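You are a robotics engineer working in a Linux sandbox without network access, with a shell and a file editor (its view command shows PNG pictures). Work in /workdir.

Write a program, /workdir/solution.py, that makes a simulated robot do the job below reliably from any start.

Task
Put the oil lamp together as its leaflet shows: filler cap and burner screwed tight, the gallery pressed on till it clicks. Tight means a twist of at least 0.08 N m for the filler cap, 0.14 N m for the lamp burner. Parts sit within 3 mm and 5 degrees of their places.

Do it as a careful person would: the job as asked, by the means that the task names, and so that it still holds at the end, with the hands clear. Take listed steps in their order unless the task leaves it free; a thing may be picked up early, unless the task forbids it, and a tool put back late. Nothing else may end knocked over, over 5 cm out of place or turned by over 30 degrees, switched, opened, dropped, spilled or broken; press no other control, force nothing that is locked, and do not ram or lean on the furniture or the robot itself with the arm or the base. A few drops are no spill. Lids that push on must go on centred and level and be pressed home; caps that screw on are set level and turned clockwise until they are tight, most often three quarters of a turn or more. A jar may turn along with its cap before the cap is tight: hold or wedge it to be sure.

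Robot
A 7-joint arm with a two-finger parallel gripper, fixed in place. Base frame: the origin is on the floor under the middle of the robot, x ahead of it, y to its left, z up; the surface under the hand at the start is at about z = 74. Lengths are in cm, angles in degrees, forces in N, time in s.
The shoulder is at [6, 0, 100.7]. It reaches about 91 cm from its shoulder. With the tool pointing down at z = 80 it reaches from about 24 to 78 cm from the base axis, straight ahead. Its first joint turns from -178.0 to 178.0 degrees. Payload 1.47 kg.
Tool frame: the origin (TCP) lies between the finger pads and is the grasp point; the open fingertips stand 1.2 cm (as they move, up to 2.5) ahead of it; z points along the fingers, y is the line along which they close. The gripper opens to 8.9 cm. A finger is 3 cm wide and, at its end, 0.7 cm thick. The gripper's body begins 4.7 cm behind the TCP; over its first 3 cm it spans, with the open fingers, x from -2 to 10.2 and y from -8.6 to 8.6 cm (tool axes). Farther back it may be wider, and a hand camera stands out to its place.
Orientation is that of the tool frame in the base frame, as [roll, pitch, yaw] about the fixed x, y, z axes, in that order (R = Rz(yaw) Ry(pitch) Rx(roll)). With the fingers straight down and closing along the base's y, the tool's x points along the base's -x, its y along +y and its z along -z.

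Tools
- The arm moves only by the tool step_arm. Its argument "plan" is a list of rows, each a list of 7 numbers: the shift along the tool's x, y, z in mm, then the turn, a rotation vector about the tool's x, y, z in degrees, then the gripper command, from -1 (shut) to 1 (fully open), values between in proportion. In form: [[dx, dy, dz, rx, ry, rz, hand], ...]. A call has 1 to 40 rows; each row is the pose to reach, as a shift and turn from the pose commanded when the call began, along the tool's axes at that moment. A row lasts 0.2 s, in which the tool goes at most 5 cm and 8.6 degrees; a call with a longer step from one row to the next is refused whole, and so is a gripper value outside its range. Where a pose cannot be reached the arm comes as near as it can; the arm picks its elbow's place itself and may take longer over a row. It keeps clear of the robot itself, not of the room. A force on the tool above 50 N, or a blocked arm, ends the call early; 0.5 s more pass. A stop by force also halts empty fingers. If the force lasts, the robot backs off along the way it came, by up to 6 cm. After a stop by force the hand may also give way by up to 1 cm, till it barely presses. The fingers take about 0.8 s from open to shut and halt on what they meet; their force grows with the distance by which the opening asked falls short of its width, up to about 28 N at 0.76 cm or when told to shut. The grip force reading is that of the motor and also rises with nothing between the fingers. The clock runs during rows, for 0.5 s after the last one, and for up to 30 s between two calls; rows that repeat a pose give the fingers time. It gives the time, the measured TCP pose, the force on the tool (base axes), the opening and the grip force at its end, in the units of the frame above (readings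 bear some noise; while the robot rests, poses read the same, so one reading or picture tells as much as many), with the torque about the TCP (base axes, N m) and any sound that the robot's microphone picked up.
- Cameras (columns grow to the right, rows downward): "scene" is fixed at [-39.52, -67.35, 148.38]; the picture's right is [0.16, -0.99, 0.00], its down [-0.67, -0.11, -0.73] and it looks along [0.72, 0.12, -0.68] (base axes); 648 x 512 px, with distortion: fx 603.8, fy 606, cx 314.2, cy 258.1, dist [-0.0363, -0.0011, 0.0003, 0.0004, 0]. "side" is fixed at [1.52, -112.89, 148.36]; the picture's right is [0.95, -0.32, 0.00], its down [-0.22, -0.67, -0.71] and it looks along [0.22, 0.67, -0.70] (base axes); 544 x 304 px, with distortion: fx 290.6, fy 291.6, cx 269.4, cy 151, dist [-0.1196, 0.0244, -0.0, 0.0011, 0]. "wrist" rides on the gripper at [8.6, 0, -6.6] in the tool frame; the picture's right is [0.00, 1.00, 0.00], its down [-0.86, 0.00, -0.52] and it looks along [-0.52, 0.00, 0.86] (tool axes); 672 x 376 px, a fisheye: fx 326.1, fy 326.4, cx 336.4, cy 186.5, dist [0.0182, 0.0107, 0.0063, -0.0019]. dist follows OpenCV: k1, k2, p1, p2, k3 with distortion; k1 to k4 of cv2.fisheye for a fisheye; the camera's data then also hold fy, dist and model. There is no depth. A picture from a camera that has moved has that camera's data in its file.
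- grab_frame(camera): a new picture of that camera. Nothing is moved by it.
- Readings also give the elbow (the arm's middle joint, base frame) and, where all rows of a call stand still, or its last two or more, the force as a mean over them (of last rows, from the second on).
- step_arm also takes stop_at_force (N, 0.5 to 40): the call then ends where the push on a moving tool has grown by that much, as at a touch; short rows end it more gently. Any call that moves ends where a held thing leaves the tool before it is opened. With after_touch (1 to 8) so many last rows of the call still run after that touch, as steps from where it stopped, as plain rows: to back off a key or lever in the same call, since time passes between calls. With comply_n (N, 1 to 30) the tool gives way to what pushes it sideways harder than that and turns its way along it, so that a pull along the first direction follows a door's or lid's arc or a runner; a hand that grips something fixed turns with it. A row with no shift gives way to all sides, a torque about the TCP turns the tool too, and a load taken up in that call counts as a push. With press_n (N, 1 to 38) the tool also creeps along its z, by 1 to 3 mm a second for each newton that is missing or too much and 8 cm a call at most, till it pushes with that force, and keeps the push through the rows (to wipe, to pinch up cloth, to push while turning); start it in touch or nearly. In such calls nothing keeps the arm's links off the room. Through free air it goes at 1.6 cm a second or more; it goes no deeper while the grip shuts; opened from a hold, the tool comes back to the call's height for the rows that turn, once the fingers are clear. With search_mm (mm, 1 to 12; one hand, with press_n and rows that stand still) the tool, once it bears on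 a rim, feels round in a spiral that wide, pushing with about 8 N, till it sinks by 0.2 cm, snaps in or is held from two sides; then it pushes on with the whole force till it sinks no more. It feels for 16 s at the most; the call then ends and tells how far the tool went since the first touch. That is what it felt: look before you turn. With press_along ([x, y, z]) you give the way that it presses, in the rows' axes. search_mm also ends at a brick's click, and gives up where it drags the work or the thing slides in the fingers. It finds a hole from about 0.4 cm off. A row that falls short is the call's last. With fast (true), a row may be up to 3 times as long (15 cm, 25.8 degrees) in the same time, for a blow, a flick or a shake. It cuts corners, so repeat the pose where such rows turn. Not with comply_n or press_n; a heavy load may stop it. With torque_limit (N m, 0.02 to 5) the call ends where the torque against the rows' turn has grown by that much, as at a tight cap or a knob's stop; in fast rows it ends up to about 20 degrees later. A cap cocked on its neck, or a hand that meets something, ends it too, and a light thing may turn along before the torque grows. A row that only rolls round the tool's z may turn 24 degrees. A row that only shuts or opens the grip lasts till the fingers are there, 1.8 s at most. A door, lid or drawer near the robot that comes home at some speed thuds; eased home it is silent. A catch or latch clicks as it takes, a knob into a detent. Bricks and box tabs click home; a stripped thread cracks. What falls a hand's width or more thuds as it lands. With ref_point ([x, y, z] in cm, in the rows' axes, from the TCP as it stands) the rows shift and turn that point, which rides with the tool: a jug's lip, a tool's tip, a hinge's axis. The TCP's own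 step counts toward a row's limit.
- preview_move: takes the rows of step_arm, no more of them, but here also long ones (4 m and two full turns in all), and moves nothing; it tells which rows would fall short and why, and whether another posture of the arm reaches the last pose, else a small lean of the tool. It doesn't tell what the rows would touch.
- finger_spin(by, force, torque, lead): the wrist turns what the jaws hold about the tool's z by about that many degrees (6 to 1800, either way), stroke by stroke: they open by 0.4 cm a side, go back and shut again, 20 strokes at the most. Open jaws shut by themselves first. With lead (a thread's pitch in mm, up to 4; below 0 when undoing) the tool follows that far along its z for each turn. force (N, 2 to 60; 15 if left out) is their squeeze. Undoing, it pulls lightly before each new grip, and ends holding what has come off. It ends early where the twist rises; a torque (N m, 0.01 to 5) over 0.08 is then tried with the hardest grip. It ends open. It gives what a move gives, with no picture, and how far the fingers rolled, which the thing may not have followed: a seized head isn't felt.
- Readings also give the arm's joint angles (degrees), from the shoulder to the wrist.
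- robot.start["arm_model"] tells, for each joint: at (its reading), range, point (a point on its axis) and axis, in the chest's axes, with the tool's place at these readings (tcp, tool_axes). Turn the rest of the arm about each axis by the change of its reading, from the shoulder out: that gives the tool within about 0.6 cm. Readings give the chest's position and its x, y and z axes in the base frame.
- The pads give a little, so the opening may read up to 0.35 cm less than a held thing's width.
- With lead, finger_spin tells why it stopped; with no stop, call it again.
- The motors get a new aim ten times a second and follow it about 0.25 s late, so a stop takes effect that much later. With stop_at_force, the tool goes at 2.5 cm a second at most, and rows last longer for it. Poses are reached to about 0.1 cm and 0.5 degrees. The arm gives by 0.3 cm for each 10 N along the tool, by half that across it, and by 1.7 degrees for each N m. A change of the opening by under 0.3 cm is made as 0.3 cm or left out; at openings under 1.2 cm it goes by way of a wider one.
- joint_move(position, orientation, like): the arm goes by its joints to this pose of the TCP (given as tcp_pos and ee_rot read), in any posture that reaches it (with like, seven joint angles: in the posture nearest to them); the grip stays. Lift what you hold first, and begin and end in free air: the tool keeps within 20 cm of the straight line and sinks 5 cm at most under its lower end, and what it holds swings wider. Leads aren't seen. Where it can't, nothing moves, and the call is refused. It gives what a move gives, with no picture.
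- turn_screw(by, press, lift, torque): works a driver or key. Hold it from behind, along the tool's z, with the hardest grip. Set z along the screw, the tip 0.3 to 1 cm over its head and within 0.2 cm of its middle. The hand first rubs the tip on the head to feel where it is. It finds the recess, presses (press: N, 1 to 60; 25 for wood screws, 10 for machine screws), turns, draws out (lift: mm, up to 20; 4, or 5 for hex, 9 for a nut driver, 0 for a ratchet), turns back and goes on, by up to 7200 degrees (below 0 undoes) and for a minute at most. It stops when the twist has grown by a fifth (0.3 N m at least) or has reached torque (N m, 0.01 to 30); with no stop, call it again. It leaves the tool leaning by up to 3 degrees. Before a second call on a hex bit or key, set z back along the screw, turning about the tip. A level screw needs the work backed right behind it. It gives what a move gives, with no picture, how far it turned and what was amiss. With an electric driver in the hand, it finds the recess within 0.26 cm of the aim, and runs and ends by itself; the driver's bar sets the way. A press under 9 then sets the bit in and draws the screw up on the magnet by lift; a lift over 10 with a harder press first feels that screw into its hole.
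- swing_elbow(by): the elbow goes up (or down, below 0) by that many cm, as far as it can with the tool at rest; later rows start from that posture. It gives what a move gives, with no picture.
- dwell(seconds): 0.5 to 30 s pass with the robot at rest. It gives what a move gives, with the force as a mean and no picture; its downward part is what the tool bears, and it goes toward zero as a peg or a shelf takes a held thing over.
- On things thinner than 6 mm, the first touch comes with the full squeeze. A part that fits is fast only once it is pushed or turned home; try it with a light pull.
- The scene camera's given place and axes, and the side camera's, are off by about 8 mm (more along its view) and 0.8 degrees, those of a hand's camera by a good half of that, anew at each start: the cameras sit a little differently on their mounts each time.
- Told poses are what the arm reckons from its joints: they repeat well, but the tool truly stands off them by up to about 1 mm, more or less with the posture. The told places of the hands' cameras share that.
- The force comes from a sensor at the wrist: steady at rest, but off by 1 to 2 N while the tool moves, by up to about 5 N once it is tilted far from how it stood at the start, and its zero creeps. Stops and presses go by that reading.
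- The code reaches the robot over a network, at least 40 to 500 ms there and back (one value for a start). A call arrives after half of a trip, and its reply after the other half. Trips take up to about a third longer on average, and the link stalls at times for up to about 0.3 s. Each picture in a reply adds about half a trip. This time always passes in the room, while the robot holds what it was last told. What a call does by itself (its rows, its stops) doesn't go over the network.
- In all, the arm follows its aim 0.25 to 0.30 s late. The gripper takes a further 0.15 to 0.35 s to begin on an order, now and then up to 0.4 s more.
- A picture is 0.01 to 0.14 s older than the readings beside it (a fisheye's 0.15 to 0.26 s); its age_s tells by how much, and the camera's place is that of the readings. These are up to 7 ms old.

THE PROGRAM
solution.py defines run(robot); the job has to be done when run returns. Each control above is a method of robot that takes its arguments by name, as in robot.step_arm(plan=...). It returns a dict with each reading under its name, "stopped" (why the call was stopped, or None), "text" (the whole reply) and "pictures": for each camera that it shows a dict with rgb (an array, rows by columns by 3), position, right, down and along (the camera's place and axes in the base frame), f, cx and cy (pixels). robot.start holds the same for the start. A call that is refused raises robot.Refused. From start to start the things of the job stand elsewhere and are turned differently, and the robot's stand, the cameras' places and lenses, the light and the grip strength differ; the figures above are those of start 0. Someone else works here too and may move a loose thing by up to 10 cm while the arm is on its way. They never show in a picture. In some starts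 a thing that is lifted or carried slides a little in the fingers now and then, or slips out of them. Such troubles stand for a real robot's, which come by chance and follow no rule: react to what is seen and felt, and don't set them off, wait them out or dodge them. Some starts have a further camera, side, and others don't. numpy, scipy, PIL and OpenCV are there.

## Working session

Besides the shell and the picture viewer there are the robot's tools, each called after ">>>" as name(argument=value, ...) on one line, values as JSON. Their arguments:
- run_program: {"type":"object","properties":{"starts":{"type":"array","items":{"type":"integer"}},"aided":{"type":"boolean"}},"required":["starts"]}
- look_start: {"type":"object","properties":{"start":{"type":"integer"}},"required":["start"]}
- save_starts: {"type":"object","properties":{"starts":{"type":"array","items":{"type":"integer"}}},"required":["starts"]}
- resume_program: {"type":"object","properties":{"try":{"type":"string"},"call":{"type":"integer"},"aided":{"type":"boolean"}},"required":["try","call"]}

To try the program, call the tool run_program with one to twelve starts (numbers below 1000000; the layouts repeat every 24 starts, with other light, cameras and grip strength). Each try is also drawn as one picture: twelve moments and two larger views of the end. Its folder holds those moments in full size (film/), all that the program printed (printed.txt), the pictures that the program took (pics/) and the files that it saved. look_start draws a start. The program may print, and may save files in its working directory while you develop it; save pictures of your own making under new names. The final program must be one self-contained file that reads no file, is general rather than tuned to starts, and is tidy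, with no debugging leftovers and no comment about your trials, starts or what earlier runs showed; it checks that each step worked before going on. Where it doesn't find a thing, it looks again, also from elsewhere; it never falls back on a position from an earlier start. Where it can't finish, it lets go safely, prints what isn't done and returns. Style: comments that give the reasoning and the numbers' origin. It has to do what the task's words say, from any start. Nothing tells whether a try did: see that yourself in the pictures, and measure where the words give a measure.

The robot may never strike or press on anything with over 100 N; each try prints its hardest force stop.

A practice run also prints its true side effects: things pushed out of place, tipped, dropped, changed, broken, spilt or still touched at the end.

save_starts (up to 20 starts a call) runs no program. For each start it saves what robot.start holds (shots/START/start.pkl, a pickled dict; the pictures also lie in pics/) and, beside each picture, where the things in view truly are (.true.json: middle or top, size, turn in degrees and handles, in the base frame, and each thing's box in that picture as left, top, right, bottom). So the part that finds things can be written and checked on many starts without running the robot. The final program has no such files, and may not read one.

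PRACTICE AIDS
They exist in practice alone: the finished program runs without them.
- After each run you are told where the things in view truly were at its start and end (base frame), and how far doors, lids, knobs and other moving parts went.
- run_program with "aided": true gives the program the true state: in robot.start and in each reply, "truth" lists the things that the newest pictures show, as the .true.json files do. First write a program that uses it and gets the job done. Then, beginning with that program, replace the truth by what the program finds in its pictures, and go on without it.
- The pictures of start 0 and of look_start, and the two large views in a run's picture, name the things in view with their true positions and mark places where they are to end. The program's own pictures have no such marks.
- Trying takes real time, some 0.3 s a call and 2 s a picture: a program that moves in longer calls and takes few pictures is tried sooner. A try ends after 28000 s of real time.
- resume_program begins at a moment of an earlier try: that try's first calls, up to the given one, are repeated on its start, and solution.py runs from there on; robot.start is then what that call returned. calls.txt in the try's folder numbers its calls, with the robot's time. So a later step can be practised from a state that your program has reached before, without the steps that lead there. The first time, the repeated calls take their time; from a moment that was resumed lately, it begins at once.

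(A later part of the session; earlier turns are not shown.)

```bash
cd /workdir; cat src/c_vision.py src/d_hand.py src/e_arm.py
```

```text
# Shadows and highlights change the brightness alone, so a change of hue counts more.
HUE_WEIGHT = 2.45
# A change from one pixel to the next, as a share of the light there, that wood grain doesn't reach.
FAINT_EDGE = 0.1


class View:
    """A picture with its camera; `mount` corrects the told place and axes of the camera."""

    def __init__(self, picture, mount=np.zeros(6)):
        self.lens = {k: picture.get(k) for k in ("f", "fy", "cx", "cy", "dist", "model")}
        self.told = np.array(picture["position"], float), np.array([picture[k] for k in ("right", "down", "along")])
        self.image = blur(picture["rgb"].astype(np.float32), 0.6)
        self.light = blur(self.image.mean(2), 4) + 25
        self.blocked = np.zeros(self.light.shape, np.uint8)
        self.correct(mount)

    def add_fingers(self, p, R, opening):
        """Note where the hand's own fingers are in a picture of its camera."""
        for box in finger_boxes(opening):
            self.block(placed(box_points(box + [-0.12, 0.12], 9), p, R))
        points, tangents = pad_edges(opening)
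        self.pads = placed(points, p, R), tangents @ R.T

    def correct(self, mount):
        position, axes = self.told
        self.eye = position + mount[:3] @ axes
        self.axes = Rotation.from_rotvec(mount[3:]).as_matrix().T @ axes

    def project(self, points):
        x, y, z = np.moveaxis((points - self.eye) @ self.axes.T, -1, 0)
        k = self.lens["dist"]
        if self.lens["model"] == "fisheye":
            r = np.sqrt(x * x + y * y) + 1e-9
            theta = np.minimum(np.arctan2(r, z), 1.5)
            t = theta * theta
            scale = theta * (1 + t * (k[0] + t * (k[1] + t * (k[2] + t * k[3])))) / r
        else:
            z = np.maximum(z, 1e-3)
            t = np.minimum((x * x + y * y) / (z * z), 2.0)
            scale = (1 + t * (k[0] + t * k[1])) / z
        return np.stack([self.lens["f"] * x * scale + self.lens["cx"], self.lens["fy"] * y * scale + self.lens["cy"]], -1)

    def block(self, points):
        """Ignore the pixels that a convex thing with these points covers."""
        cv2.fillConvexPoly(self.blocked, cv2.convexHull(np.round(self.project(points)).astype(np.int32)), 1)

    def shows(self, pixels, border=4):
        rows, columns = self.blocked.shape
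        u, v = pixels[..., 0], pixels[..., 1]
        inside = (u > border) & (u < columns - border) & (v > border) & (v < rows - border)
        return inside & (self.blocked[np.clip(v, 0, rows - 1).astype(int), np.clip(u, 0, columns - 1).astype(int)] == 0)

    def pixel_size(self, point):
        return np.linalg.norm(point - self.eye) / self.lens["f"]

    @cached_property
    def materials(self):
        """For each material, how much each pixel looks like it (0 to 1).

        Colour ratios don't change with the exposure; the table's wood serves as the colour chart.
        """
        logs = np.log(self.image + 12)
        red, blue, level = logs[..., 0] - logs[..., 1], logs[..., 2] - logs[..., 1], logs[..., 1].copy()
        wooden = (np.abs(red - 0.3) < 0.12) & (np.abs(blue + 0.55) < 0.27) & (level > 3.8)
        if wooden.mean() > 0.05:
            red -= np.median(red[wooden]) - 0.3
        level -= np.median(level[wooden] if wooden.mean() > 0.05 else level)

        def above(x, limit, width):
            return np.clip((x - limit) / width + 0.5, 0, 1)

        lit, brass = above(level, -1.05, 0.3), above(-blue, 0.92, 0.2) * above(red, 0.0, 0.1)
        return {"brass": brass, "dark": 1 - lit, "green": above(-red, 0.03, 0.06) * lit * above(blue, -0.6, 0.2),
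                "wood": above(red, 0.21, 0.05) * (1 - brass) * lit,
                "pale": above(red, -0.06, 0.06) * above(-red, -0.22, 0.04) * above(blue, -0.42, 0.1) * lit}

    @cached_property
    def lines(self):
        """Cosine and sine of twice the direction of edges, scaled by how far they stand out from texture."""
        tint = unit(self.image + 10).astype(np.float32)
        changes = []
        for order in ((1, 0), (0, 1)):
            change = cv2.Sobel(self.image, cv2.CV_32F, *order, scale=1 / 8) / self.light[..., None]
            brighter = (change * tint).sum(2, keepdims=True) * tint
            changes.append(brighter + HUE_WEIGHT * (change - brighter))
        x, y = changes
        xx, yy, xy = (x * x).sum(2), (y * y).sum(2), (x * y).sum(2)
        field = np.dstack([xx - yy, 2 * xy]) / (xx + yy + FAINT_EDGE ** 2)[..., None]
        return blur(field, 0.8) - 0.7 * blur(field, 4)

    def outline(self, body, others=(), gap=3.0):
        """Visible edge points of a body: in space, in the picture, and their normals there."""
        points, tangents = body.edges(self.eye, gap * self.pixel_size(body.middle))
        keep = self.shows(self.project(points))
        keep[keep] = ~self.hidden(points[keep], others)
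        return self.trace(points[keep], tangents[keep])

    def trace(self, points, tangents):
        pixels = self.project(points)
        return points, pixels, unit(self.project(points + 0.01 * tangents) - pixels)[:, ::-1] * [1, -1]

    def hidden(self, points, bodies):
        hidden = np.zeros(len(points), bool)
        for body in bodies:
            if not body.shape.clear:
                hidden |= body.hides(points, self.eye)
        return hidden

    def agreement(self, pixels, normals):
        """For each point: about 0.5 where an edge runs across its normal, 0 on plain or cluttered ground."""
        x, y = normals.T
        found = sample(self.lines, pixels)
        return found[..., 0] * (x * x - y * y) + found[..., 1] * 2 * x * y

    def find_edges(self, pixels, normals, reach):
        """Along each normal, the offset in pixels of the likeliest edge, and how far to trust it."""
        steps = np.arange(-2 * np.ceil(reach) - 4, 2 * np.ceil(reach) + 5) / 2
        lines = pixels[:, None] + normals[:, None] * steps[:, None]
        beside = normals[:, None, ::-1] * [1.2, -1.2]
        colours = sum(sample(self.image, lines + k * beside) for k in (-1, 0, 1)) / 3
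        change = colours[:, 2:] - colours[:, :-2]
        brighter = (change * unit(colours[:, 1:-1] + 10)).sum(2)
        strength = np.sqrt(brighter ** 2 + HUE_WEIGHT ** 2 * np.maximum((change ** 2).sum(2) - brighter ** 2, 0))
        strength /= sample(self.light, pixels[:, None])
        a, b, c = strength[:, :-2], strength[:, 1:-1], strength[:, 2:]
        offsets = steps[2:-2] + 0.25 * (a - c) / np.minimum(a - 2 * b + c, -1e-9)
        trust = b * b / (b * b + FAINT_EDGE ** 2)
        merit = np.where((b >= a) & (b > c), trust * b ** 0.3 * np.exp(-(steps[2:-2] / reach) ** 2), 0)
        best = np.arange(len(pixels)), merit.argmax(1)
        found = merit[best] > 0
        return np.where(found, offsets[best], 0), trust[best] * found

    def equations(self, points, pixels, normals, reach):
        """For edge points: their pixels of offset for each cm along x, y and z, the offsets found, and weights."""
        if len(points) == 0:
            return np.zeros((0, 3)), np.zeros(0), np.zeros(0)
        offsets, trust = self.find_edges(pixels, normals, reach)
        moved = self.project(points[:, None] + 0.01 * np.eye(3))
        lever = ((moved - pixels[:, None]) * normals[:, None]).sum(2) / 0.01
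        # Neighbouring edge points err alike, so each counts as good to one pixel only.
        return lever, offsets, trust / (1 + (offsets / (0.45 * reach)) ** 2)


def blur(image, sigma):
    return cv2.GaussianBlur(image, (0, 0), sigma)


def sample(image, pixels):
    """The image at an array of pixel places."""
    grid = np.asarray(pixels, np.float32).reshape(-1, max(pixels.shape[-2], 1), 2)
    if not grid.size:
        return np.zeros(pixels.shape[:-1] + image.shape[2:])
    values = cv2.remap(image, grid, None, cv2.INTER_LINEAR, borderMode=cv2.BORDER_REPLICATE)
    return values.reshape(pixels.shape[:-1] + image.shape[2:])


def without(bodies, *left_out):
    return [body for body in bodies if all(body is not other for other in left_out)]


def fit(bodies, views, others=(), slack=(1, 1, 1, 20, 20), axes=np.eye(3), reaches=(5, 3, 2, 2)):
    """Move bodies as one till their edges meet those in the views.

    `slack` is how far they may be off: cm along the columns of `axes`, then degrees about the first two.
    """
    prior = np.diag(1 / np.r_[slack[:3], np.radians(slack[3:])] ** 2)
    total = np.zeros(5)
    for reach in reaches:
        normal, right, middle = prior.copy(), -prior @ total, bodies[0].middle
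        for view, body in product(views, bodies):
            points, pixels, normals = view.outline(body, [*others, *without(bodies, body)])
            lever, offsets, weights = view.equations(points, pixels, normals, reach)
            rows = np.c_[lever @ axes, np.cross(points - middle, lever) @ axes[:, :2]]
            normal += rows.T @ (rows * weights[:, None])
            right += rows.T @ (offsets * weights)
        step = np.linalg.solve(normal, right)
        total += step
        rotation = Rotation.from_rotvec(axes[:, :2] @ step[3:]).as_matrix()
        bodies = [body.moved(rotation, middle - rotation @ middle + axes @ step[:3]) for body in bodies]
    return bodies


def scan(body, shifts, views, others=()):
    """How well the views' edges bear out the body, for each of these shifts of it."""
    total, count = np.zeros(len(shifts)), 20
    for view in views:
        points, _, normals = view.outline(body, others, gap=3.0 if len(shifts) == 1 else 2.5 + body.shape.bound)
        total += view.agreement(view.project(points + shifts[:, None]), normals).sum(1)
        count += len(points)
    return total / count


def support(body, views, others=()):
    return scan(body, np.zeros((1, 3)), views, others)[0]


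def calibrate(mount, bodies, views, reaches, with_pads):
    """Fit the hand camera's mount together with the places of upright bodies, the first of them on the table.

    The mount's error turns with the hand and the bodies don't, which tells the two apart.
    The finger pads, close to the lens, then tell a shift of the camera from a turn.
    """
    prior = np.diag(1 / np.r_[0.35, 0.35, 0.6, np.radians([0.4] * 3), 5, 5, 0.3, [5] * (3 * len(bodies) - 3)] ** 2)
    for reach in reaches:
        normal, right = prior.copy(), -prior[:, :9] @ np.r_[mount, 0, 0, bodies[0].base[2] - TABLE]
        for view, k in product(views, range(-with_pads, len(bodies))):
            traced = view.outline(bodies[k], without(bodies, bodies[k])) if k >= 0 else view.trace(*view.pads)
            lever, offsets, weights = view.equations(*traced, reach if k >= 0 else 1.5 * reach)
            rows = np.zeros((len(lever), len(prior)))
            rows[:, :6] = -np.c_[lever @ view.axes.T, np.cross(traced[0] - view.eye, lever) @ view.axes.T]
            if k >= 0:
                rows[:, 6 + 3 * k:9 + 3 * k] = lever
            # The arm's own error is common to a whole view, so its many points are worth only a few.
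            weights = weights * min(1, (40 if k >= 0 else 8) / (len(lever) + 1))
            normal += rows.T @ (rows * weights[:, None])
            right += rows.T @ (offsets * weights)
        step = np.linalg.solve(normal, right)
        mount = mount + step[:6]
        bodies = [body.moved(np.eye(3), shift) for body, shift in zip(bodies, step[6:].reshape(-1, 3))]
        for view in views:
            view.correct(mount)
    return mount, bodies


FULL_OPENING = 8.88
CAMERA = np.array([8.65, 0.0, -6.65])
CAMERA_AXIS = np.array([-0.517, 0.0, 0.856])


def fingertip(opening):
    """How far the fingertips stand ahead of the TCP: they ride on parallel links 5.5 cm long."""
    return np.sqrt(5.5 ** 2 - (opening / 2 - 0.9) ** 2) - 3.0


def finger_boxes(opening):
    """Pads, their backs, the knuckles and the outer links, as ranges of x, y and z in the tool frame."""
    y, z = opening / 2, fingertip(opening)
    one = [((-1.5, 1.5), (y, y + 0.7), (z - 4.2, z)),
           ((-0.9, 0.9), (y + 0.7, y + 1.35), (z - 4.2, z - 0.9)),
           ((-1.5, 1.5), (y - 0.1, y + 2.1), (z - 7.0, z - 3.9)),
           ((-1.0, 1.0), (y + 2.1, y + 5.7 - 0.14 * opening), (-11.0, min(z - 5.2, -4.2)))]
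    return np.array(one + [(xs, (-ys[1], -ys[0]), zs) for xs, ys, zs in one])


def finger_corners(opening):
    return np.array(list(product((-1.5, 0, 1.5), (-opening / 2, opening / 2), [fingertip(opening)])))


def pad_edges(opening):
    """Points and tangents on the straight edges of the open fingertips that the hand's camera sees against the room."""
    ends = np.array([[(-1.1, 0.12, 0), (1.0, 0.12, 0)], [(-1.43, 0, -2.4), (-1.43, 0, -0.5)],
                     [(1.3, 0.35, 0), (1.3, 0.6, 0)], [(1.4, 0.83, -0.8), (1.4, 0.83, -0.2)]])
    ends = ends + [0, opening / 2, fingertip(opening)]
    starts, stops = (np.r_[ends, ends * [1, -1, 1]] + [0, 0.05, 0]).transpose(1, 0, 2)
    return np.linspace(starts, stops, 6).reshape(-1, 3), np.tile(unit(stops - starts), (6, 1))


def box_points(box, gap):
    """Points at most `gap` apart on the faces of a box."""
    ticks = [np.linspace(low, high, int(np.ceil((high - low) / gap)) + 1) for low, high in box]
    points = np.stack(np.meshgrid(*ticks), -1).reshape(-1, 3)
    return points[(points[:, :, None] == np.asarray(box)).any((1, 2))]


def hand_boxes(opening):
    """The fingers, then the body, the wrist, the camera, its bracket and the box across from it, grown by 3 mm."""
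    return np.r_[finger_boxes(opening), [
        ((-2.8, 2.8), (-5.5, 5.5), (-7.5, -4.4)),
        ((-4.0, 4.0), (-5.5, 5.5), (-16.0, -7.5)), ((-4.3, 4.3), (-4.3, 4.3), (-30.0, -16.0)),
        ((7.0, 10.8), (-1.8, 1.8), (-10.5, -6.5)), ((3.7, 8.3), (-1.2, 1.2), (-13.0, -9.0)),
        ((-6.5, -3.7), (-2.5, 2.5), (-12.5, -8.2))]]


@lru_cache
def hand_points(opening):
    """Points on the hand in the tool frame, densest on the pads."""
    gaps = [0.6, 1.0, 1.5, 2.0] * 2 + [1.7, 2.2, 3.0, 1.5, 2.0, 2.0]
    return np.concatenate([box_points(box, gap) for box, gap in zip(hand_boxes(opening), gaps)])


def placed(points, p, R):
    """Points of the tool frame in the base frame, for rows of tool poses."""
    return points @ np.swapaxes(R, -1, -2) + p[..., None, :]


def aim(yaw, tilt):
    """The tool leaning from straight down by `tilt` toward the heading `yaw`, where its camera then is."""
    return turn(UP, yaw) @ turn([0, 1, 0], -tilt) @ np.diag([1.0, -1.0, -1.0])


class Arm:
    """The robot's calls, in base-frame poses, and its kinematics."""

    def __init__(self, robot):
        self.robot = robot
        self.opening = FULL_OPENING
        self.read(robot.start)
        model = robot.start["arm_model"]
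        chest, chest_axes = np.array(robot.start["chest position"]), np.array(robot.start["chest axes"])
        self.limits = np.array(model["range"]).T
        tool_axes = Rotation.from_matrix((np.array(model["tool_axes"]) @ chest_axes).T).as_matrix()
        self.zero = np.array(model["at"]), np.array(model["tcp"]) @ chest_axes + chest, tool_axes
        self.pivots = np.array(model["point"]) @ chest_axes + chest
        self.hinges = unit(np.array(model["axis"]) @ chest_axes)
        self.shoulder = self.pivots[0]

    def read(self, reply):
        self.p = np.array(reply["tcp_pos"], float)
        self.R = Rotation.from_euler("xyz", reply["ee_rot"], degrees=True).as_matrix()
        self.q = np.array(reply["joint angles"], float)
        self.width = reply["gripper_width"]
        self.force = np.array(reply["force"], float)
        self.twist = reply["moment"][2]
        self.heard, self.stopped = str(reply.get("heard") or ""), reply["stopped"] or ""
        if "left the tool" in self.stopped:
            raise Trouble("it slipped out of the fingers")

    def forward(self, q):
        """Tool poses, joint places and joint axes for rows of joint angles."""
        q0, p0, R0 = self.zero
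        change = np.radians(np.atleast_2d(q) - q0)[..., None, None]
        R, t = np.tile(np.eye(3), (len(change), 1, 1)), np.zeros(3)
        pivots, hinges = [], []
        for j, (pivot, hinge) in enumerate(zip(self.pivots, self.hinges)):
            pivots.append(R @ pivot + t)
            hinges.append(R @ hinge)
            K = np.cross(np.eye(3), hinge)
            R = R @ (np.eye(3) + np.sin(change[:, j]) * K + (1 - np.cos(change[:, j])) * K @ K)
            t = pivots[-1] - R @ pivot
        return R @ p0 + t, R @ R0, np.stack(pivots, 1), np.stack(hinges, 1)

    def inverse(self, p, R, q, rounds=40):
        """Joint angles near rows q that give poses (p, R) with the elbow up, and which of them do."""
        q = np.array(np.atleast_2d(q), float)
        for left in range(rounds, 0, -1):
            at, axes, pivots, hinges = self.forward(q)
            error = np.c_[(p - at) / 30, Rotation.from_matrix(R @ axes.transpose(0, 2, 1)).as_rotvec()]
            Jt = np.concatenate([np.cross(hinges, at[:, None] - pivots) / 30, hinges], 2)
            J = Jt.transpose(0, 2, 1)
            wish = -np.radians(q) * [0, 0, 0.2, 0, 0.02, 0, 0] * (left > 6)
            rest = error[..., None] - J @ wish[..., None]
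            step = wish + (Jt @ np.linalg.solve(J @ Jt + 1e-3 * np.eye(6), rest))[..., 0]
            step *= np.minimum(1, 0.5 / (np.abs(step).max(1, keepdims=True) + 1e-9))
            q = np.clip(q + np.degrees(step), self.limits[0] + 8, self.limits[1] - 8)
        return q, np.linalg.norm(error, axis=1) < 0.003

    def postures(self, p, R):
        """A posture for each of the poses (p, R), and a cost that is infinite where there is none."""
        p, R = np.reshape(p, (-1, 3)), np.reshape(R, (-1, 3, 3))
        bearing = np.arctan2(p[:, 1] - self.shoulder[1], p[:, 0] - self.shoulder[0])
        seed = np.tile([0.0, 20, 0, 100, 0, 60, 0], (len(p), 1))
        seed[:, 0] = np.degrees(bearing)
        # Start the last joint at the roll that the pose asks for.
        axes = self.forward(seed)[1]
        rest = Rotation.from_matrix(axes.transpose(0, 2, 1) @ R).as_quat()
        seed[:, 6] = (np.degrees(2 * np.arctan2(rest[:, 2], rest[:, 3])) + 180) % 360 - 180
        q, good = self.inverse(p, R, seed)
        # The arm is straight with its elbow joint at 23 degrees and folded at 160; near both it moves badly.
        cramp = np.maximum(55 - q[:, 3], 0) + np.maximum(q[:, 3] - 135, 0)
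        cost = np.abs(q[:, 2]) / 60 + (q[:, 4] / 100) ** 2 + (q[:, 6] / 130) ** 4 + (cramp / 16) ** 2
        return q, np.where(good & (q[:, 3] > 33) & (q[:, 3] < 155) & (np.abs(q[:, 2]) < 45), cost, np.inf)

    def bearing(self, p):
        return azimuth(p - self.shoulder)

    def run(self, poses, **options):
        """Send rows that lead through the poses, given in the base frame."""
        hand = float(np.clip(2 * self.opening / FULL_OPENING - 1, -1, 1))
        plan = [[*map(float, self.R.T @ (p - self.p) * 10),
                 *map(float, Rotation.from_matrix(self.R.T @ R).as_rotvec(degrees=True)), hand] for p, R in poses]
        self.read(self.robot.step_arm(plan=plan, **options))

    def move(self, p, R=None, stride=3.0, **options):
        """Go along a straight line in rows of at most `stride` cm."""
        swivel = Rotation.from_matrix(self.R.T @ (self.R if R is None else R)).as_rotvec()
        rows = int(np.clip(np.ceil(max(np.linalg.norm(p - self.p) / stride, np.linalg.norm(swivel) / 0.12)), 1, 39))
        shares = np.r_[1:rows + 1, rows] / rows
        self.run([(self.p + (p - self.p) * s, self.R @ Rotation.from_rotvec(swivel * s).as_matrix())
                  for s in shares], **options)

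    def shift(self, by, **options):
        self.move(self.p + by, **options)

    def grip(self, opening):
        self.opening = min(opening, FULL_OPENING)
        self.run([(self.p, self.R)])

    def swing_through(self, stops):
        """Go by the joints through poses and their postures, in legs so short that the robot takes them as planned."""
        for p, R, posture in stops:
            postures = np.linspace(self.q, posture, int(np.abs(posture - self.q).max() / 100) + 2)[1:]
            places, axes = self.forward(postures[:-1])[:2]
            for like, at, turned in zip(postures, [*places, p], [*axes, R]):
                euler = Rotation.from_matrix(turned).as_euler("xyz", degrees=True)
                self.read(self.robot.joint_move(position=at.tolist(), orientation=euler.tolist(), like=like.tolist()))
                if np.linalg.norm(at - self.p) > 1:
                    raise Trouble("the arm stopped on its way")
        # The arm is still settling when the call returns, and a picture is a quarter of a second old.
        self.read(self.robot.dwell(seconds=0.5))
```

```bash
cd /workdir; cat src/f_parts.py src/g_table.py src/h_find.py
```

```text
@dataclass(eq=False)
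class Part:
    """A part of the lamp. Its heights count from its underside, `meets` and `seat` from the font's."""

    name: str
    material: str
    shape: Shape
    grip: tuple = None  # width, lowest and highest point of the wall that the fingers take
    meets: float = 0.0  # where its underside first comes to a tight passage
    seat: float = 0.0  # where its underside ends
    travel: float = 0.0  # the last of its way, which takes screwing or pressing
    twist: float = 0.0  # N m that count as tight, if it screws on
    host: "Part" = None  # what it goes on or into

    @property
    def faint(self):
        """The least likeness that counts as this part: half of what a plain view of it gives."""
        return 0.11 if self.shape.clear else 0.18


# The outlines are measured in close pictures of the hand's camera; they are good to about 0.2 mm.
FONT = Part("font", "brass", Shape([
    (0, 0), (5.97, 0), (5.97, 0.5), (5.0, 1.0), (3.4, 1.72), (1.78, 2.2), (1.78, 2.8), (3.8, 3.66), (6.17, 5.26),
    (6.17, 7.4), (4.73, 8.0), (1.87, 8.47), (1.87, 9.8), (0.79, 9.8), (0.79, 13.55), (0.57, 13.55), (0.57, 10), (0, 10)]))
NECK = Part("filler neck", "brass", Shape([(0, 0), (0.7, 0), (0.7, 1.2), (0, 1.2)]), seat=7.95)
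NECK_OFFSET = 4.73
CAP = Part("filler cap", "brass", Shape([
    (0, 1.4), (0.8, 1.4), (0.8, 0), (1.08, 0), (1.08, 1.58), (0.91, 1.8), (0, 1.8)]),
    (2.17, 0.0, 1.6), 9.15, 8.2, travel=0.5, twist=0.08, host=NECK)
WICK = Part("wick", "pale", Shape([(0.87, 0), (1.16, 0), (1.16, 4), (0.87, 4)]), (2.31, 0.0, 4.0), 13.55, 9.8, host=FONT)
BURNER = Part("burner", "brass", Shape([
    (1.95, 0), (2.42, 0), (2.42, 1.3), (2.6, 1.3), (2.6, 1.45), (1.47, 1.45), (1.47, 4.66), (1.23, 4.66),
    (1.23, 1.25), (1.95, 1.25)]), (2.93, 1.45, 4.66), 12.55, 8.67, travel=0.58, twist=0.14, host=FONT)
RING = Part("shade ring", "dark", Shape(
    [(6.0, 0.67), (6.88, 0.67), (6.88, 1.98), (6.65, 1.98), (6.65, 0.9), (6.0, 0.9)],
    [(1.55, 0), (2.41, 0), (2.41, 0.3), (1.55, 0.3)]), (0.3, 0.9, 1.98), 13.33, 10.12, host=BURNER)
GALLERY = Part("gallery", "brass", Shape([
    (1.53, 0), (1.85, 0), (1.85, 1.2), (2.55, 1.2), (2.55, 2.95), (2.28, 2.95), (2.28, 1.47), (1.53, 1.47)]),
    (5.09, 1.2, 2.95), 13.33, 10.62, travel=0.3, host=BURNER)
SPREADER = Part("flame spreader", "pale", Shape([
    (0, 0), (0.49, 0), (0.49, 1.6), (0.78, 1.6), (0.78, 2.0), (0.94, 2.12), (0.94, 3.15), (0.75, 3.4), (0, 3.4)]),
    (1.87, 2.12, 3.15), 13.55, 12.0, host=FONT)
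CHIMNEY = Part("chimney", "pale", Shape([
    (0, 0), (2.18, 0), (2.18, 2.6), (2.47, 4.06), (2.62, 5.5), (2.46, 7.24), (1.93, 10.34), (1.82, 14.5), (0, 14.5)],
    clear=True), (3.78, 10.5, 14.5), 13.57, 12.07, host=GALLERY)
SHADE = Part("shade", "pale", Shape([
    (6.16, 0), (6.49, 0), (6.47, 1.62), (5.98, 3.86), (4.81, 6.0), (3.25, 7.3), (3.25, 9.0), (2.89, 9.0),
    (2.89, 7.3), (5.6, 4.1)]), (6.5, 7.3, 9.0), 12.1, 11.07, host=RING)
COVER = Part("dust cover", "brass", Shape([
    (0, 0), (1.5, 0), (1.5, 0.7), (2.22, 0.7), (2.22, 0.92), (0.7, 1.2), (0.7, 2.6), (0, 2.8)]),
    (1.39, 1.2, 2.6), 26.57, 25.85, host=CHIMNEY)
LEAFLET_ORDER = CAP, WICK, BURNER, RING, GALLERY, SPREADER, CHIMNEY, SHADE, COVER
LARGEST_FIRST = SHADE, RING, BURNER, GALLERY, COVER, WICK, SPREADER, CAP, CHIMNEY


class Table:
    """What is known of the table: the ground's heights on a raster, and where the parts are.

    The raster's columns run along the table's front edge, its rows away from the robot.
    """

    CELL = 0.4

    def __init__(self, origin, bearing):
        self.axes = np.array([heading(bearing + 90), heading(bearing)])
        self.corner = origin * [1, 1, 0] + np.array([-75.0, 15.0]) @ self.axes
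        steps = np.stack(np.meshgrid(np.arange(0, 150, self.CELL), np.arange(0, 100, self.CELL)), -1)
        self.points = self.corner + steps @ self.axes
        self.heights = np.full(steps.shape[:2], TABLE)
        self.bare = np.zeros(steps.shape[:2], bool)
        self.bodies = {}

    def others(self, *parts):
        return [body for part, body in self.bodies.items() if part not in parts]

    def read(self, raster, points):
        cells = ((points - self.corner) @ self.axes.T / self.CELL + 0.5).astype(int)
        return raster[np.clip(cells[..., 1], 0, len(raster) - 1), np.clip(cells[..., 0], 0, raster.shape[1] - 1)]

    def headroom(self, points):
        """For rows of points: how near they come to the ground."""
        return (points[..., 2] - self.read(self.heights, points)).min(-1)

    def clearance(self, points, *left_out):
        """For rows of points: how near they come to the ground or to a part."""
        return np.minimum(self.headroom(points), nearest(points, self.others(*left_out)))

    def open_ground(self, margin, *left_out):
        """Cells of the table and its boards that lie outside the parts by this margin."""
        ground = self.heights < TABLE + 3
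        for body in self.others(*left_out):
            ground &= np.linalg.norm((self.points - body.middle)[..., :2], axis=2) > body.shape.radius + margin
        return ground

    def looks(self, views, height, *materials):
        """For each view: how much the cells, raised to this height, look like the materials, and how well it sees them."""
        points = self.points + UP * height
        for view in views:
            pixels = view.project(points)
            looks = sample(sum(view.materials[name] for name in materials), pixels)
            yield looks, view.shows(pixels) * unit(view.eye - points)[..., 2] ** 3

    def votes(self, views, height, *materials):
        """The share of the views that see the materials at this height; steep views count most."""
        looks, weights = map(np.array, zip(*self.looks(views, height, *materials)))
        return (looks * weights).sum(0) / (weights.sum(0) + 0.05)

    def peaks(self, raster, pattern, radius):
        """Places where the raster best matches a round pattern, a function of the radius, the best first."""
        reach = int(radius / self.CELL)
        radii = np.hypot(*np.mgrid[-reach:reach + 1, -reach:reach + 1]) * self.CELL
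        inner, whole = pattern(radii), radii <= radius
        match = blur(cv2.filter2D(raster, -1, inner / inner.sum() - whole / whole.sum()), 1)
        tops = (match == cv2.dilate(match, np.ones((7, 7)))) & (match > 0.03) & (self.heights < TABLE + 3)
        return self.points[tops][np.argsort(-match[tops])]

    def boards(self, views):
        """Corner cells of the two largest green patches, each squared off over what stands on it."""
        green = (self.votes(views, TABLE + 1, "green") > 0.5).astype(np.uint8)
        patches = cv2.findContours(green, cv2.RETR_EXTERNAL, cv2.CHAIN_APPROX_NONE)[0]
        return [cv2.boxPoints(cv2.minAreaRect(patch)) for patch in sorted(patches, key=cv2.contourArea)[-2:]]

    def map_ground(self, views):
        """Find the height of all that isn't a part: the boards, the block on one of them, the leaflets and the wall."""
        heights = np.full(self.heights.shape, TABLE)
        raised_wood = self.votes(views, TABLE + 2.6, "wood") > 0.5
        for corners in self.boards(views):
            board = cv2.fillConvexPoly(np.zeros(heights.shape, np.uint8), np.round(corners).astype(np.int32), 1)
            heights[board > 0] = TABLE + 1
            block = cv2.morphologyEx(raised_wood * cv2.erode(board, np.ones((5, 5))), cv2.MORPH_OPEN, np.ones((3, 3)))
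            heights[cv2.dilate(block, np.ones((5, 5))) > 0] = TABLE + 2.7
        # Going outward, the table is free up to where no view sees wood any more. The leaflets stand in a line there.
        wood = np.max([blur(looks * (seen > 0), 2) for looks, seen in self.looks(views, TABLE, "wood", "green")], 0)
        self.bare = (wood > 0.6) | (heights > TABLE)
        start = int(20 / self.CELL)
        ends = start + np.cumsum(np.where(self.bare, 1, -3)[start:], 0).argmax(0)
        behind_boards = np.flatnonzero(heights.max(0) > TABLE)
        slope, offset = siegelslopes(ends[behind_boards], behind_boards)
        beside = minimum_filter(median_filter(ends, int(30 / self.CELL)), 7) < start + 10
        foot = np.where(beside, start, offset + slope * np.arange(len(ends)))
        # The leaflets lean back by 27 degrees; 23 and a cm of margin are assumed.
        beyond = (np.arange(len(heights))[:, None] - foot) * self.CELL + 1
        self.heights = np.maximum(heights, TABLE + 2.35 * beyond)

    def free_spot(self, part, near):
        """A place on level ground, close to `near`, with room for the part and the hand around it."""
        ground = self.open_ground(1, part) & self.bare & (minimum_filter(self.heights, 3) == -minimum_filter(-self.heights, 3))
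        room = cv2.distanceTransform(ground.astype(np.uint8), cv2.DIST_L2, 5) * self.CELL
        merit = np.minimum(room, part.shape.bound + 7) - 0.2 * np.linalg.norm((self.points - near)[..., :2], axis=2)
        best = np.unravel_index(merit.argmax(), merit.shape)
        return self.points[best] + UP * self.heights[best]

    def level_under(self, body):
        """The height of the ground if that bears the body evenly, or None where it may lean on a board's edge."""
        middle, footprint = (np.minimum(self.read(self.heights, points), TABLE + 1)
                             for points in (body.middle + 0.8 * heading(np.arange(0, 360, 45)), body.skin(1.0)))
        on_ground = body.skin(1.0)[:, 2].min() < middle.min() + 0.7
        return middle.min() if on_ground and footprint.max() <= middle.min() else None


def nearest(points, bodies):
    """For rows of points: how near they come to any of the bodies, up to the reach of their tables."""
    gaps = np.full(points.shape[:-1], Shape.HALO)
    for body in bodies:
        near = np.abs(points - body.middle).max(-1) < body.shape.bound + Shape.HALO
        gaps[near] = np.minimum(gaps[near], body.distance(points[near]))
    return gaps.min(-1)


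def best_views(views, point, others, count):
    """The nearest views that have the point in plain sight."""
    good = [v for v in views if v.shows(v.project(point), 12) and not v.hidden(point[None], others)[0]]
    return sorted(good, key=lambda v: v.pixel_size(point))[:count]


def resting(shape, tilt, yaw, place):
    """The shape, tilted toward the heading `yaw`, with its middle over `place` and its lowest point at that height."""
    axis = turn(heading(yaw + 90), tilt) @ UP
    low = (shape.outline[:, 1] * axis[2] - shape.outline[:, 0] * np.hypot(*axis[:2])).min()
    return Body(shape, place - axis * [1, 1, 0] * shape.height / 2 - UP * low, axis)


def likeness(part, body, views, others):
    """How surely the views show the part as this body: by its edges and, but for glass, by its colour."""
    score, looks = support(body, views, others), [0.0]
    if part.shape.clear:
        return score
    points = body.skin(part.shape.bound / 3)
    for view in views:
        pixels = view.project(points)
        looks += list(sample(view.materials[part.material], pixels[view.shows(pixels) & ~view.hidden(points, others)]))
    # Hollows, glints and mirrored things take up to two thirds of a part.
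    return score * min(1, np.mean(looks) / 0.33)


def open_end_down(cap, views):
    """The cap, turned end for end if its darker end isn't the open one: its outline hardly tells them apart."""
    def darkness(body):
        rim, hole = (placed(spun(np.tile([r, 0.0], (12, 1)), np.arange(12) * np.pi / 6), body.base, body.frame)
                     for r in (0.93, 0.4))
        return sum(np.log(sample(v.image[..., 0], v.project(rim)).mean() / sample(v.image[..., 0], v.project(hole)).mean()) - 0.08
                   for v in views if angle(v.eye - body.base, -body.axis) < 68)

    return max(cap, cap.flipped(), key=darkness)


def refine(part, body, views, table, reaches=(3, 2, 2)):
    """The body fitted to the views, with its likeness."""
    others = table.others(part)
    views = best_views(views, body.middle, others, 6)
    # One view doesn't tell height from distance.
    body = fit([body], views, others, (1, 1, 1, 20, 20) if len(views) > 1 else (1, 1, 0.005, 2, 2), reaches=reaches)[0]
    if part is CAP and len(views) > 1:
        body = open_end_down(body, views)
    if part is WICK and body.axis[2] < 0:
        body = body.flipped()
    level, yaw = table.level_under(body), azimuth(body.axis)
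    if level:
        tilt = min(part.shape.rests, key=lambda rest: abs(rest - body.tilt))
        body = resting(part.shape, tilt, yaw, np.r_[body.middle[:2], level])
        axes = np.c_[UP, heading(yaw + 90), heading(yaw)]
        body = fit([body], views, others, (0.005, 1, 1, 20, 1 if tilt % 180 else 0.01), axes, reaches)[0]
    # What would stick in the wall, a leaflet or another part is a chance match.
    skin = body.skin(0.7)
    fits = nearest(skin, others) > -0.5 and table.read(table.heights, body.middle) < body.middle[2] + 1
    return fits * likeness(part, body, views, others), body


def grid(radius, view, point, levels=(0,)):
    """Level shifts up to the radius, fine enough not to step over an edge that the view shows at the point."""
    ticks = np.linspace(-radius, radius, 2 * int(radius / view.pixel_size(point) / 2.5) + 3)
    return np.stack(np.meshgrid(ticks, ticks, levels), -1).reshape(-1, 3)


def slide(body, shifts, views, others):
    """The body at the best of the shifts, with its score."""
    scores = scan(body, shifts, views, others)
    return scores.max(), body.moved(np.eye(3), shifts[scores.argmax()])


def search(part, places, radius, tilts, views, table, levels=(0, 0.5, 1)):
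    """The likeliest body of the part, with its likeness: near any of the places, at any of the tilts and levels."""
    shape, others, found = part.shape, table.others(part), []
    for place in places:
        place = np.r_[place[:2], TABLE]
        seen_by = best_views(views, place + UP * (max(levels) + 1), others, 4)
        for tilt in tilts if len(seen_by) > 1 else ():
            shifts = grid(radius, seen_by[-1], place, levels)
            for yaw in np.linspace(0, 360, int(np.sin(np.radians(tilt)) * (16 + 3 * shape.bound)) + 1, endpoint=False):
                found.append(slide(resting(shape, tilt, yaw, place), shifts, seen_by, others))
    fitted = [refine(part, body, views, table) for _, body in sorted(found, key=first, reverse=True)[:8]]
    return max(fitted, key=first, default=(0.0, None))


def detect(part, views, table):
    """The likeliest body of the part on the open ground, with its likeness. Its colour tells where to try its outline."""
    shape, ground = part.shape, table.open_ground(0, part)
    high, low = (table.votes(views, TABLE + height, part.material) * ground
                 for height in (1 + 0.7 * shape.height, 0.5 + min(shape.radius, shape.height / 2)))
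    standing = table.peaks(np.maximum(high, low), shape.covers, shape.radius + 1.6)
    lying = table.peaks(low, lambda radii: radii < 0.8 * shape.bound, 1.5 * shape.bound + 1)
    radius = 0.6 + 0.3 * shape.bound
    # Glass takes on the colour of what is behind it, so for it the ground is gone over tile by tile.
    places = (table.points[::15, ::15][ground[::15, ::15]], 3.0) if shape.clear else (standing[:12], radius)
    best = search(part, *places, {0}, views, table, (0, 1))
    if best[0] < 1.8 * part.faint or shape.bound < 3:
        places = [*standing[:3], *lying[:6]]
        best = max(best, search(part, places, radius, {14, 28, *shape.rests}, views, table), key=first)
    return best


def detect_font(views, table):
    """The font's body, under one of the largest patches of brass at the height of its belly."""
    places = table.peaks(table.votes(views, TABLE + 6, "brass"), FONT.shape.covers, 12)[:3] + UP * TABLE
    found = [slide(Body(FONT.shape, place), grid(4, views[0], place), best_views(views, place + UP * 7, (), 5), ())[1]
             for place in places]
    return max(found, key=lambda body: likeness(FONT, body, views, ()), default=None)


def detect_neck(font, views):
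    """The filler neck's body: a stub somewhere on a circle round the font's axis."""
    necks = [Body(NECK.shape, font.at(NECK.seat) + NECK_OFFSET * heading(yaw)) for yaw in np.arange(0, 360, 2.5)]
    views = best_views(views, font.at(15), (), 6)
    neck = max(necks, key=lambda body: support(body, views, [font]))
    return fit([neck], views, [font], (0.2, 0.2, 0.02, 0.01, 0.01), reaches=(2, 2))[0]


def track_held(body, R, view, others):
    """The held body as the view shows it. It may have slid or swivelled between the pads, but not across them."""
    def fitted(start, slack):
        found = fit([start], [view], others, slack, R, (4, 3, 2, 2))[0]
        return support(found, [view], others), found

    # The camera looks at it aslant, so a small slide along the fingers and one across them look much alike.
    score, still = fitted(body, (0.2, 0.06, 0.02, 1.5, 4))
    shifts = np.stack(np.meshgrid(np.arange(-1, 1.05, 0.1), 0, np.arange(-1, 2.05, 0.1)), -1).reshape(-1, 3) @ R.T
    swivels = [turn(R[:, 1], degrees) for degrees in range(-28, 29, 4)]
    found = [slide(body.moved(swivel, body.middle - swivel @ body.middle), shifts, [view], others) for swivel in swivels]
    slid = max((fitted(start, (0.3, 0.06, 0.3, 1.5, 5)) for _, start in sorted(found, key=first)[-3:]), key=first)
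    return slid if slid[0] > 1.1 * score + 0.01 else (score, still)
```

```bash
cd /workdir; cat src/i_plan.py src/j_work.py
```

```text
YAWS = np.arange(0, 360, 15)
BACK_OFF = 5.0  # cm along the fingers from which the hand looks at a part before it closes in
LIFT = 4.0


def jaws(part):
    """The opening with which the fingers come to a part and leave it."""
    return min(part.grip[0] + (2.4 if part is SHADE else 1.3), FULL_OPENING)


@lru_cache
def holds(part):
    """Ways to hold the part, best first: a cost, the fingers' pitch against its axis, and its body in the tool frame."""
    width, low, high = part.grip
    tip, wall, anchor = fingertip(width), np.linspace(low, high, 41)[:, None], max((low + high) / 2, high - 1)
    # The ring is too wide for the jaws, so they pinch its rim.
    asides = (6.77, -6.77) if part is RING else (0,)
    way_in = np.concatenate([hand_points(width + 0.7)] + [hand_points(jaws(part)) - UP * back for back in (1.5, 3, BACK_OFF)])
    found = []
    for pitch, x, y, depth in product(range(-150, 151, 10), np.arange(-3, 4) * 0.4, asides, (-0.2, 0.05, 0.3, 0.6, 1.0, 1.7)):
        axis = aim(0, pitch).T @ UP
        held = Body(part.shape, np.array([x, y, tip - depth]) - axis * anchor, axis)
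        line = held.at(wall)
        length = np.mean((np.abs(line[:, 0]) < 1.35) & (line[:, 2] < tip - 0.1) & (line[:, 2] > tip - 3.5)) * (high - low)
        if length > 0.45 and nearest(way_in, [held]) > 0.12:
            found.append((1 / length + 0.3 * x * x + (pitch / 50) ** 2, pitch, held))
    return sorted(found, key=first)


def tool_poses(held, body, yaws):
    """Tool poses that make `held` of the tool frame into `body`, turned by each of the yaws about its axis."""
    level, closing = heading(azimuth(body.axis) + 90), unit(np.array([0, 1, 0]) - held.axis * held.axis[1])
    R = np.c_[body.axis, level, np.cross(body.axis, level)] @ np.c_[held.axis, closing, np.cross(held.axis, closing)].T
    R = Rotation.from_rotvec(np.radians(yaws)[:, None] * body.axis).as_matrix() @ R
    return body.base - R @ held.base, R


def nearest_pose(held, body, R):
    """The tool pose nearest to the axes R that makes `held` into `body`."""
    R = swing(R @ held.axis, body.axis) @ R
    return body.base - R @ held.base, R


def roomy_poses(table, part, held, body, rise, margin=0.15):
    """Tool poses for the part as `body` from which the hand can back off and rise, each with the room it has."""
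    p, R = tool_poses(held, body, YAWS)
    hand = hand_points(jaws(part))
    tips = np.r_[hand[hand[:, 2] > hand[:, 2].max() - 0.1], finger_corners(part.grip[0])]
    keep = (R[:, 2, 2] < -0.25) & (table.clearance(placed(tips, p, R), part) > margin)
    p, R = p[keep], R[keep]
    way_back = p[:, None] - np.linspace(0, BACK_OFF, 4)[:, None] * R[:, None, :, 2]
    way_up = p[:, None] + np.linspace(0, rise, 4)[1:, None] * UP
    points = placed(hand, np.concatenate([way_back, way_up], 1), R[:, None])
    room = nearest(points, table.others(part)).min(1)
    keep = np.minimum(room, table.headroom(points).min(1)) > margin
    return p[keep], R[keep], room[keep]


def easiest(arm, p, R, room, rise):
    """The cost and the pose of the one that is easiest to reach, back off from and rise from."""
    if not len(p):
        return np.inf, None, None
    costs = arm.postures(np.r_[p, p - BACK_OFF * R[:, :, 2], p + rise * UP], np.r_[R, R, R])[1].reshape(3, -1).max(0)
    costs = costs + 0.7 * np.maximum(2 - room, 0) ** 2
    return costs.min(), p[costs.argmin()], R[costs.argmin()]


def plan_carry(arm, table, part, lift, targets, rise):
    """The easiest way to bring the part to one of the targets: its hold, the tool's axes for taking it, the target."""
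    best, tried = (np.inf, None), Counter()
    for cost, pitch, held in holds(part):
        # Holds of one pitch are much alike to the arm, so two of each are enough.
        if cost > best[0] or tried[pitch] >= 2:
            continue
        takes = roomy_poses(table, part, held, table.bodies[part], lift)
        puts = [roomy_poses(table, part, held, target, rise) for target in targets if len(takes[0])]
        if any(len(put[0]) for put in puts):
            tried[pitch] += 1
            take_cost, _, R = easiest(arm, *takes, lift)
            for target, put in zip(targets, puts) if cost + take_cost < best[0] else ():
                best = min(best, (cost + take_cost + easiest(arm, *put, rise)[0], (held, R, target)), key=first)
    return best[1]


def plan_route(arm, table, points, part, p, R):
    """Poses and postures that lead to (p, R) with room for the points of the tool frame, or None.

    The straight way by the joints is tried first, then ever higher ones.
    """
    def stop(p, R, level):
        # High up the arm doesn't reach so far out.
        places = np.r_[p[:2], level] - np.array([0, 4, 8, 14])[:, None] * heading(arm.bearing(p))
        postures, costs = arm.postures(places, [R] * 4)
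        best = (costs + np.arange(4)).argmin()
        return [(places[best], R, postures[best])] if level > p[2] + 1 and np.isfinite(costs[best]) else []

    goal, cost = arm.postures(p, R)
    for level in (0, 86, 93, 100, 107, 114, 121) if np.isfinite(cost[0]) else ():
        stops = stop(arm.p, arm.R, level) + stop(p, R, level) + [(p, R, goal[0])]
        postures = [arm.q] + [posture for _, _, posture in stops]
        way = np.concatenate([np.linspace(a, b, int(np.abs(b - a).max() / 2) + 3) for a, b in zip(postures, postures[1:])])
        at, axes = arm.forward(way)[:2]
        room = table.clearance(placed(points, at, axes), part)
        # Close to either end the way may be as tight as that end is.
        ends = [room[k] - 0.25 + 0.15 * np.linalg.norm(at - at[k], axis=1) for k in (0, -1)]
        if (room >= np.minimum(np.minimum(*ends), 2.5)).all():
            return stops
    return None


class Worker:
    """Looks, moves and handles one part at a time."""

    def __init__(self, robot):
        self.arm = Arm(robot)
        self.mount = None  # how the hand's camera sits off its told place
        self.views = []  # pictures since anything last moved
        self.part = self.held = None  # the part in the fingers, and its body in the tool frame
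        self.table = Table(self.arm.shoulder, self.arm.bearing(self.arm.p))
        self.bearing = self.arm.bearing(self.arm.p)
        # The work lies on and between two green boards, which stand in a line along the table.
        fixed = [View(picture) for name, picture in robot.start["pictures"].items() if name != "wrist"]
        boards = [self.table.corner + corners.mean(0) * Table.CELL @ self.table.axes for corners in self.table.boards(fixed)]
        if len(boards) == 2:
            right, left = sorted(boards, key=self.arm.bearing)
            self.bearing = self.arm.bearing((right + left) / 2)
            self.table = Table(self.arm.shoulder, azimuth(left - right) - 90)

    @property
    def carried(self):
        return self.held.moved(self.arm.R, self.arm.p)

    def points(self):
        """Points on the hand and on what it holds, in the tool frame."""
        hand = hand_points(round(self.arm.width, 1))
        return np.r_[hand, self.held.skin(1.0)] if self.part else hand

    def travel(self, p, R):
        stops = plan_route(self.arm, self.table, self.points(), self.part, p, R)
        if stops is None:
            raise Trouble("no free way for the hand")
        self.arm.swing_through(stops)

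    def look(self):
        picture = self.arm.robot.grab_frame(camera="wrist")["pictures"]["wrist"]
        view = View(picture, np.zeros(6) if self.mount is None else self.mount)
        view.add_fingers(self.arm.p, self.arm.R, self.arm.width)
        self.views.append(view)
        return view

    def look_from(self, eye, R):
        """Take a picture with the camera there, or somewhat higher, if the hand can get there."""
        for p in eye - R @ CAMERA + np.array([0, 5, 10])[:, None] * UP:
            if self.table.clearance(placed(self.points(), p, R)) > 3:
                stops = plan_route(self.arm, self.table, self.points(), self.part, p, R)
                if not stops:
                    break
                self.arm.swing_through(stops)
                return self.look()
        return None

    def survey(self, offset):
        """Zigzag over the table, 38 cm above it, so that several pictures show each place from different sides."""
        self.arm.grip(FULL_OPENING)
        for k in np.arange(-4, 5) * (1 if self.arm.bearing(self.arm.p) < self.bearing else -1):
            yaw = self.bearing + 9 * k + offset
            self.look_from(np.r_[self.arm.shoulder[:2], TABLE + 38] + heading(yaw) * (62 if k % 2 else 49), aim(yaw, 35 if k % 2 else 31))

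    def look_around(self, point, distance, count):
        """Up to `count` pictures of the point from different sides; the steeper ones are for far points."""
        self.arm.grip(FULL_OPENING)
        views = []
        for yaw, tilt in (100, 3), (0, 58), (-100, 3), (0, 0), (50, 50), (-50, 50), (0, 30), (0, 72):
            R = aim(self.arm.bearing(point) + yaw, tilt)
            if len(views) < count:
                views += filter(None, [self.look_from(point - R @ CAMERA_AXIS * distance, R)])
        return views

    def take(self, part, held, R, lift):
        """Close in on the part after a last look at it, grip it and lift it."""
        arm, table = self.arm, self.table
        arm.grip(jaws(part))
        p, R = nearest_pose(held, table.bodies[part], R)
        self.travel(p - BACK_OFF * R[:, 2], R)
        view, body = self.look(), table.bodies[part]
        body = slide(body, grid(0.9, view, body.middle), [view], table.others(part))[1]
        score, body = refine(part, body, [view], table, (4, 3, 2, 2))
        debug("hover", part, body, score)
        if score < part.faint:
            raise Trouble("it is no longer where it was seen")
        table.bodies[part], self.views = body, []
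        p, R = nearest_pose(held, body, R)
        arm.move(p - 0.8 * BACK_OFF * R[:, 2], R)
        arm.move(p, R, stride=0.5, stop_at_force=5)
        if np.linalg.norm(arm.p - p) > 0.3:
            debug("blocked", part, None, (arm.p - p) @ R, arm.force, arm.stopped[:80], arm.q)
            arm.shift(-BACK_OFF * R[:, 2])
            raise Trouble("the fingers met something on their way to it")
        if arm.stopped:
            arm.shift(-0.15 * R[:, 2])
        arm.grip(0)
        debug("grip", part, None, arm.width)
        if not -0.2 < arm.width - part.grip[0] < 0.35:
            self.release(part)
            raise Trouble("the fingers didn't close on it as planned")
        # The pads have centred it between them and squared it to their faces.
        found = body.moved(arm.R.T, -arm.R.T @ arm.p)
        axis, height = found.axis * [1, 0, 1], np.mean(part.grip[1:])
        gripped = found.at(height) * [1, 0, 1] + held.at(height) * [0, 1, 0]
        self.part, self.held = part, Body(part.shape, gripped - unit(axis) * height, axis)
        arm.shift(UP * lift, stride=1.0)
        self.check_grip()

    @property
    def holding(self):
        return self.arm.width > self.part.grip[0] - 0.22 and "left the tool" not in self.arm.stopped

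    def check_grip(self):
        if not self.holding:
            raise Trouble("it slipped out of the fingers")

    def check_held(self, view):
        """Bring what is known of the held part up to date with a picture."""
        self.check_grip()
        score, body = track_held(self.carried, self.arm.R, view, self.table.others(self.part))
        debug("held", self.part, body, score, self.arm.R.T @ (body.middle - self.carried.middle), angle(body.axis, self.carried.axis))
        self.held = body.moved(self.arm.R.T, -self.arm.R.T @ self.arm.p)

    def carry_over(self, target, rise):
        """Bring the held part to `rise` above the target."""
        self.check_held(self.look())
        _, p, R = easiest(self.arm, *roomy_poses(self.table, self.part, self.held, target, rise, -0.1), rise)
        if p is None:
            raise Trouble("it can't be put there as it lies in the fingers")
        self.travel(p + UP * rise, R)

    def lower(self, target):
        """Lower the held part till it touches, and tell how far above the target that is."""
        p, R = nearest_pose(self.held, target, self.arm.R)
        self.arm.move(np.r_[self.arm.p[:2], p[2] - 0.5], stride=0.3, stop_at_force=2.5)
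        return self.carried.base[2] - target.base[2]

    def release(self, part):
        if self.part:
            self.table.bodies[part] = self.carried
        self.part, self.held, self.views = None, None, []
        self.arm.grip(jaws(part))
        self.arm.shift(-BACK_OFF * self.arm.R[:, 2], stride=1.0)

    def set_down(self, target):
        self.carry_over(target, 2.0)
        self.check_held(self.look())
        self.arm.move(*nearest_pose(self.held, target.moved(np.eye(3), UP), self.arm.R))
        self.lower(target)
        self.release(self.part)

    def free_hand(self):
        """After trouble: back off, and set down whatever is still in the fingers."""
        arm, part = self.arm, self.part
        if part and not self.holding:
            self.part = self.held = None
        if self.part:
            arm.shift(UP * 2, stride=1.0, stop_at_force=8)
            tilt = min(part.shape.rests, key=lambda rest: abs(rest - self.carried.tilt))
            self.set_down(self.spare_places(part, tilt)[0])
        else:
            arm.grip(max(arm.opening, arm.width + 1))
            arm.shift(-3 * arm.R[:, 2], stride=1.0, stop_at_force=8)

    def spare_places(self, part, tilt):
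        """Bodies of the part at this tilt on a free spot, half a metre out, where the arm is nimblest."""
        middle = self.table.bodies[part].middle
        spot = self.table.free_spot(part, self.arm.shoulder + 54 * heading(self.arm.bearing(middle)))
        return [resting(part.shape, tilt, self.arm.bearing(spot) + yaw, spot) for yaw in range(0, 360, 90 if tilt % 180 else 360)]
```

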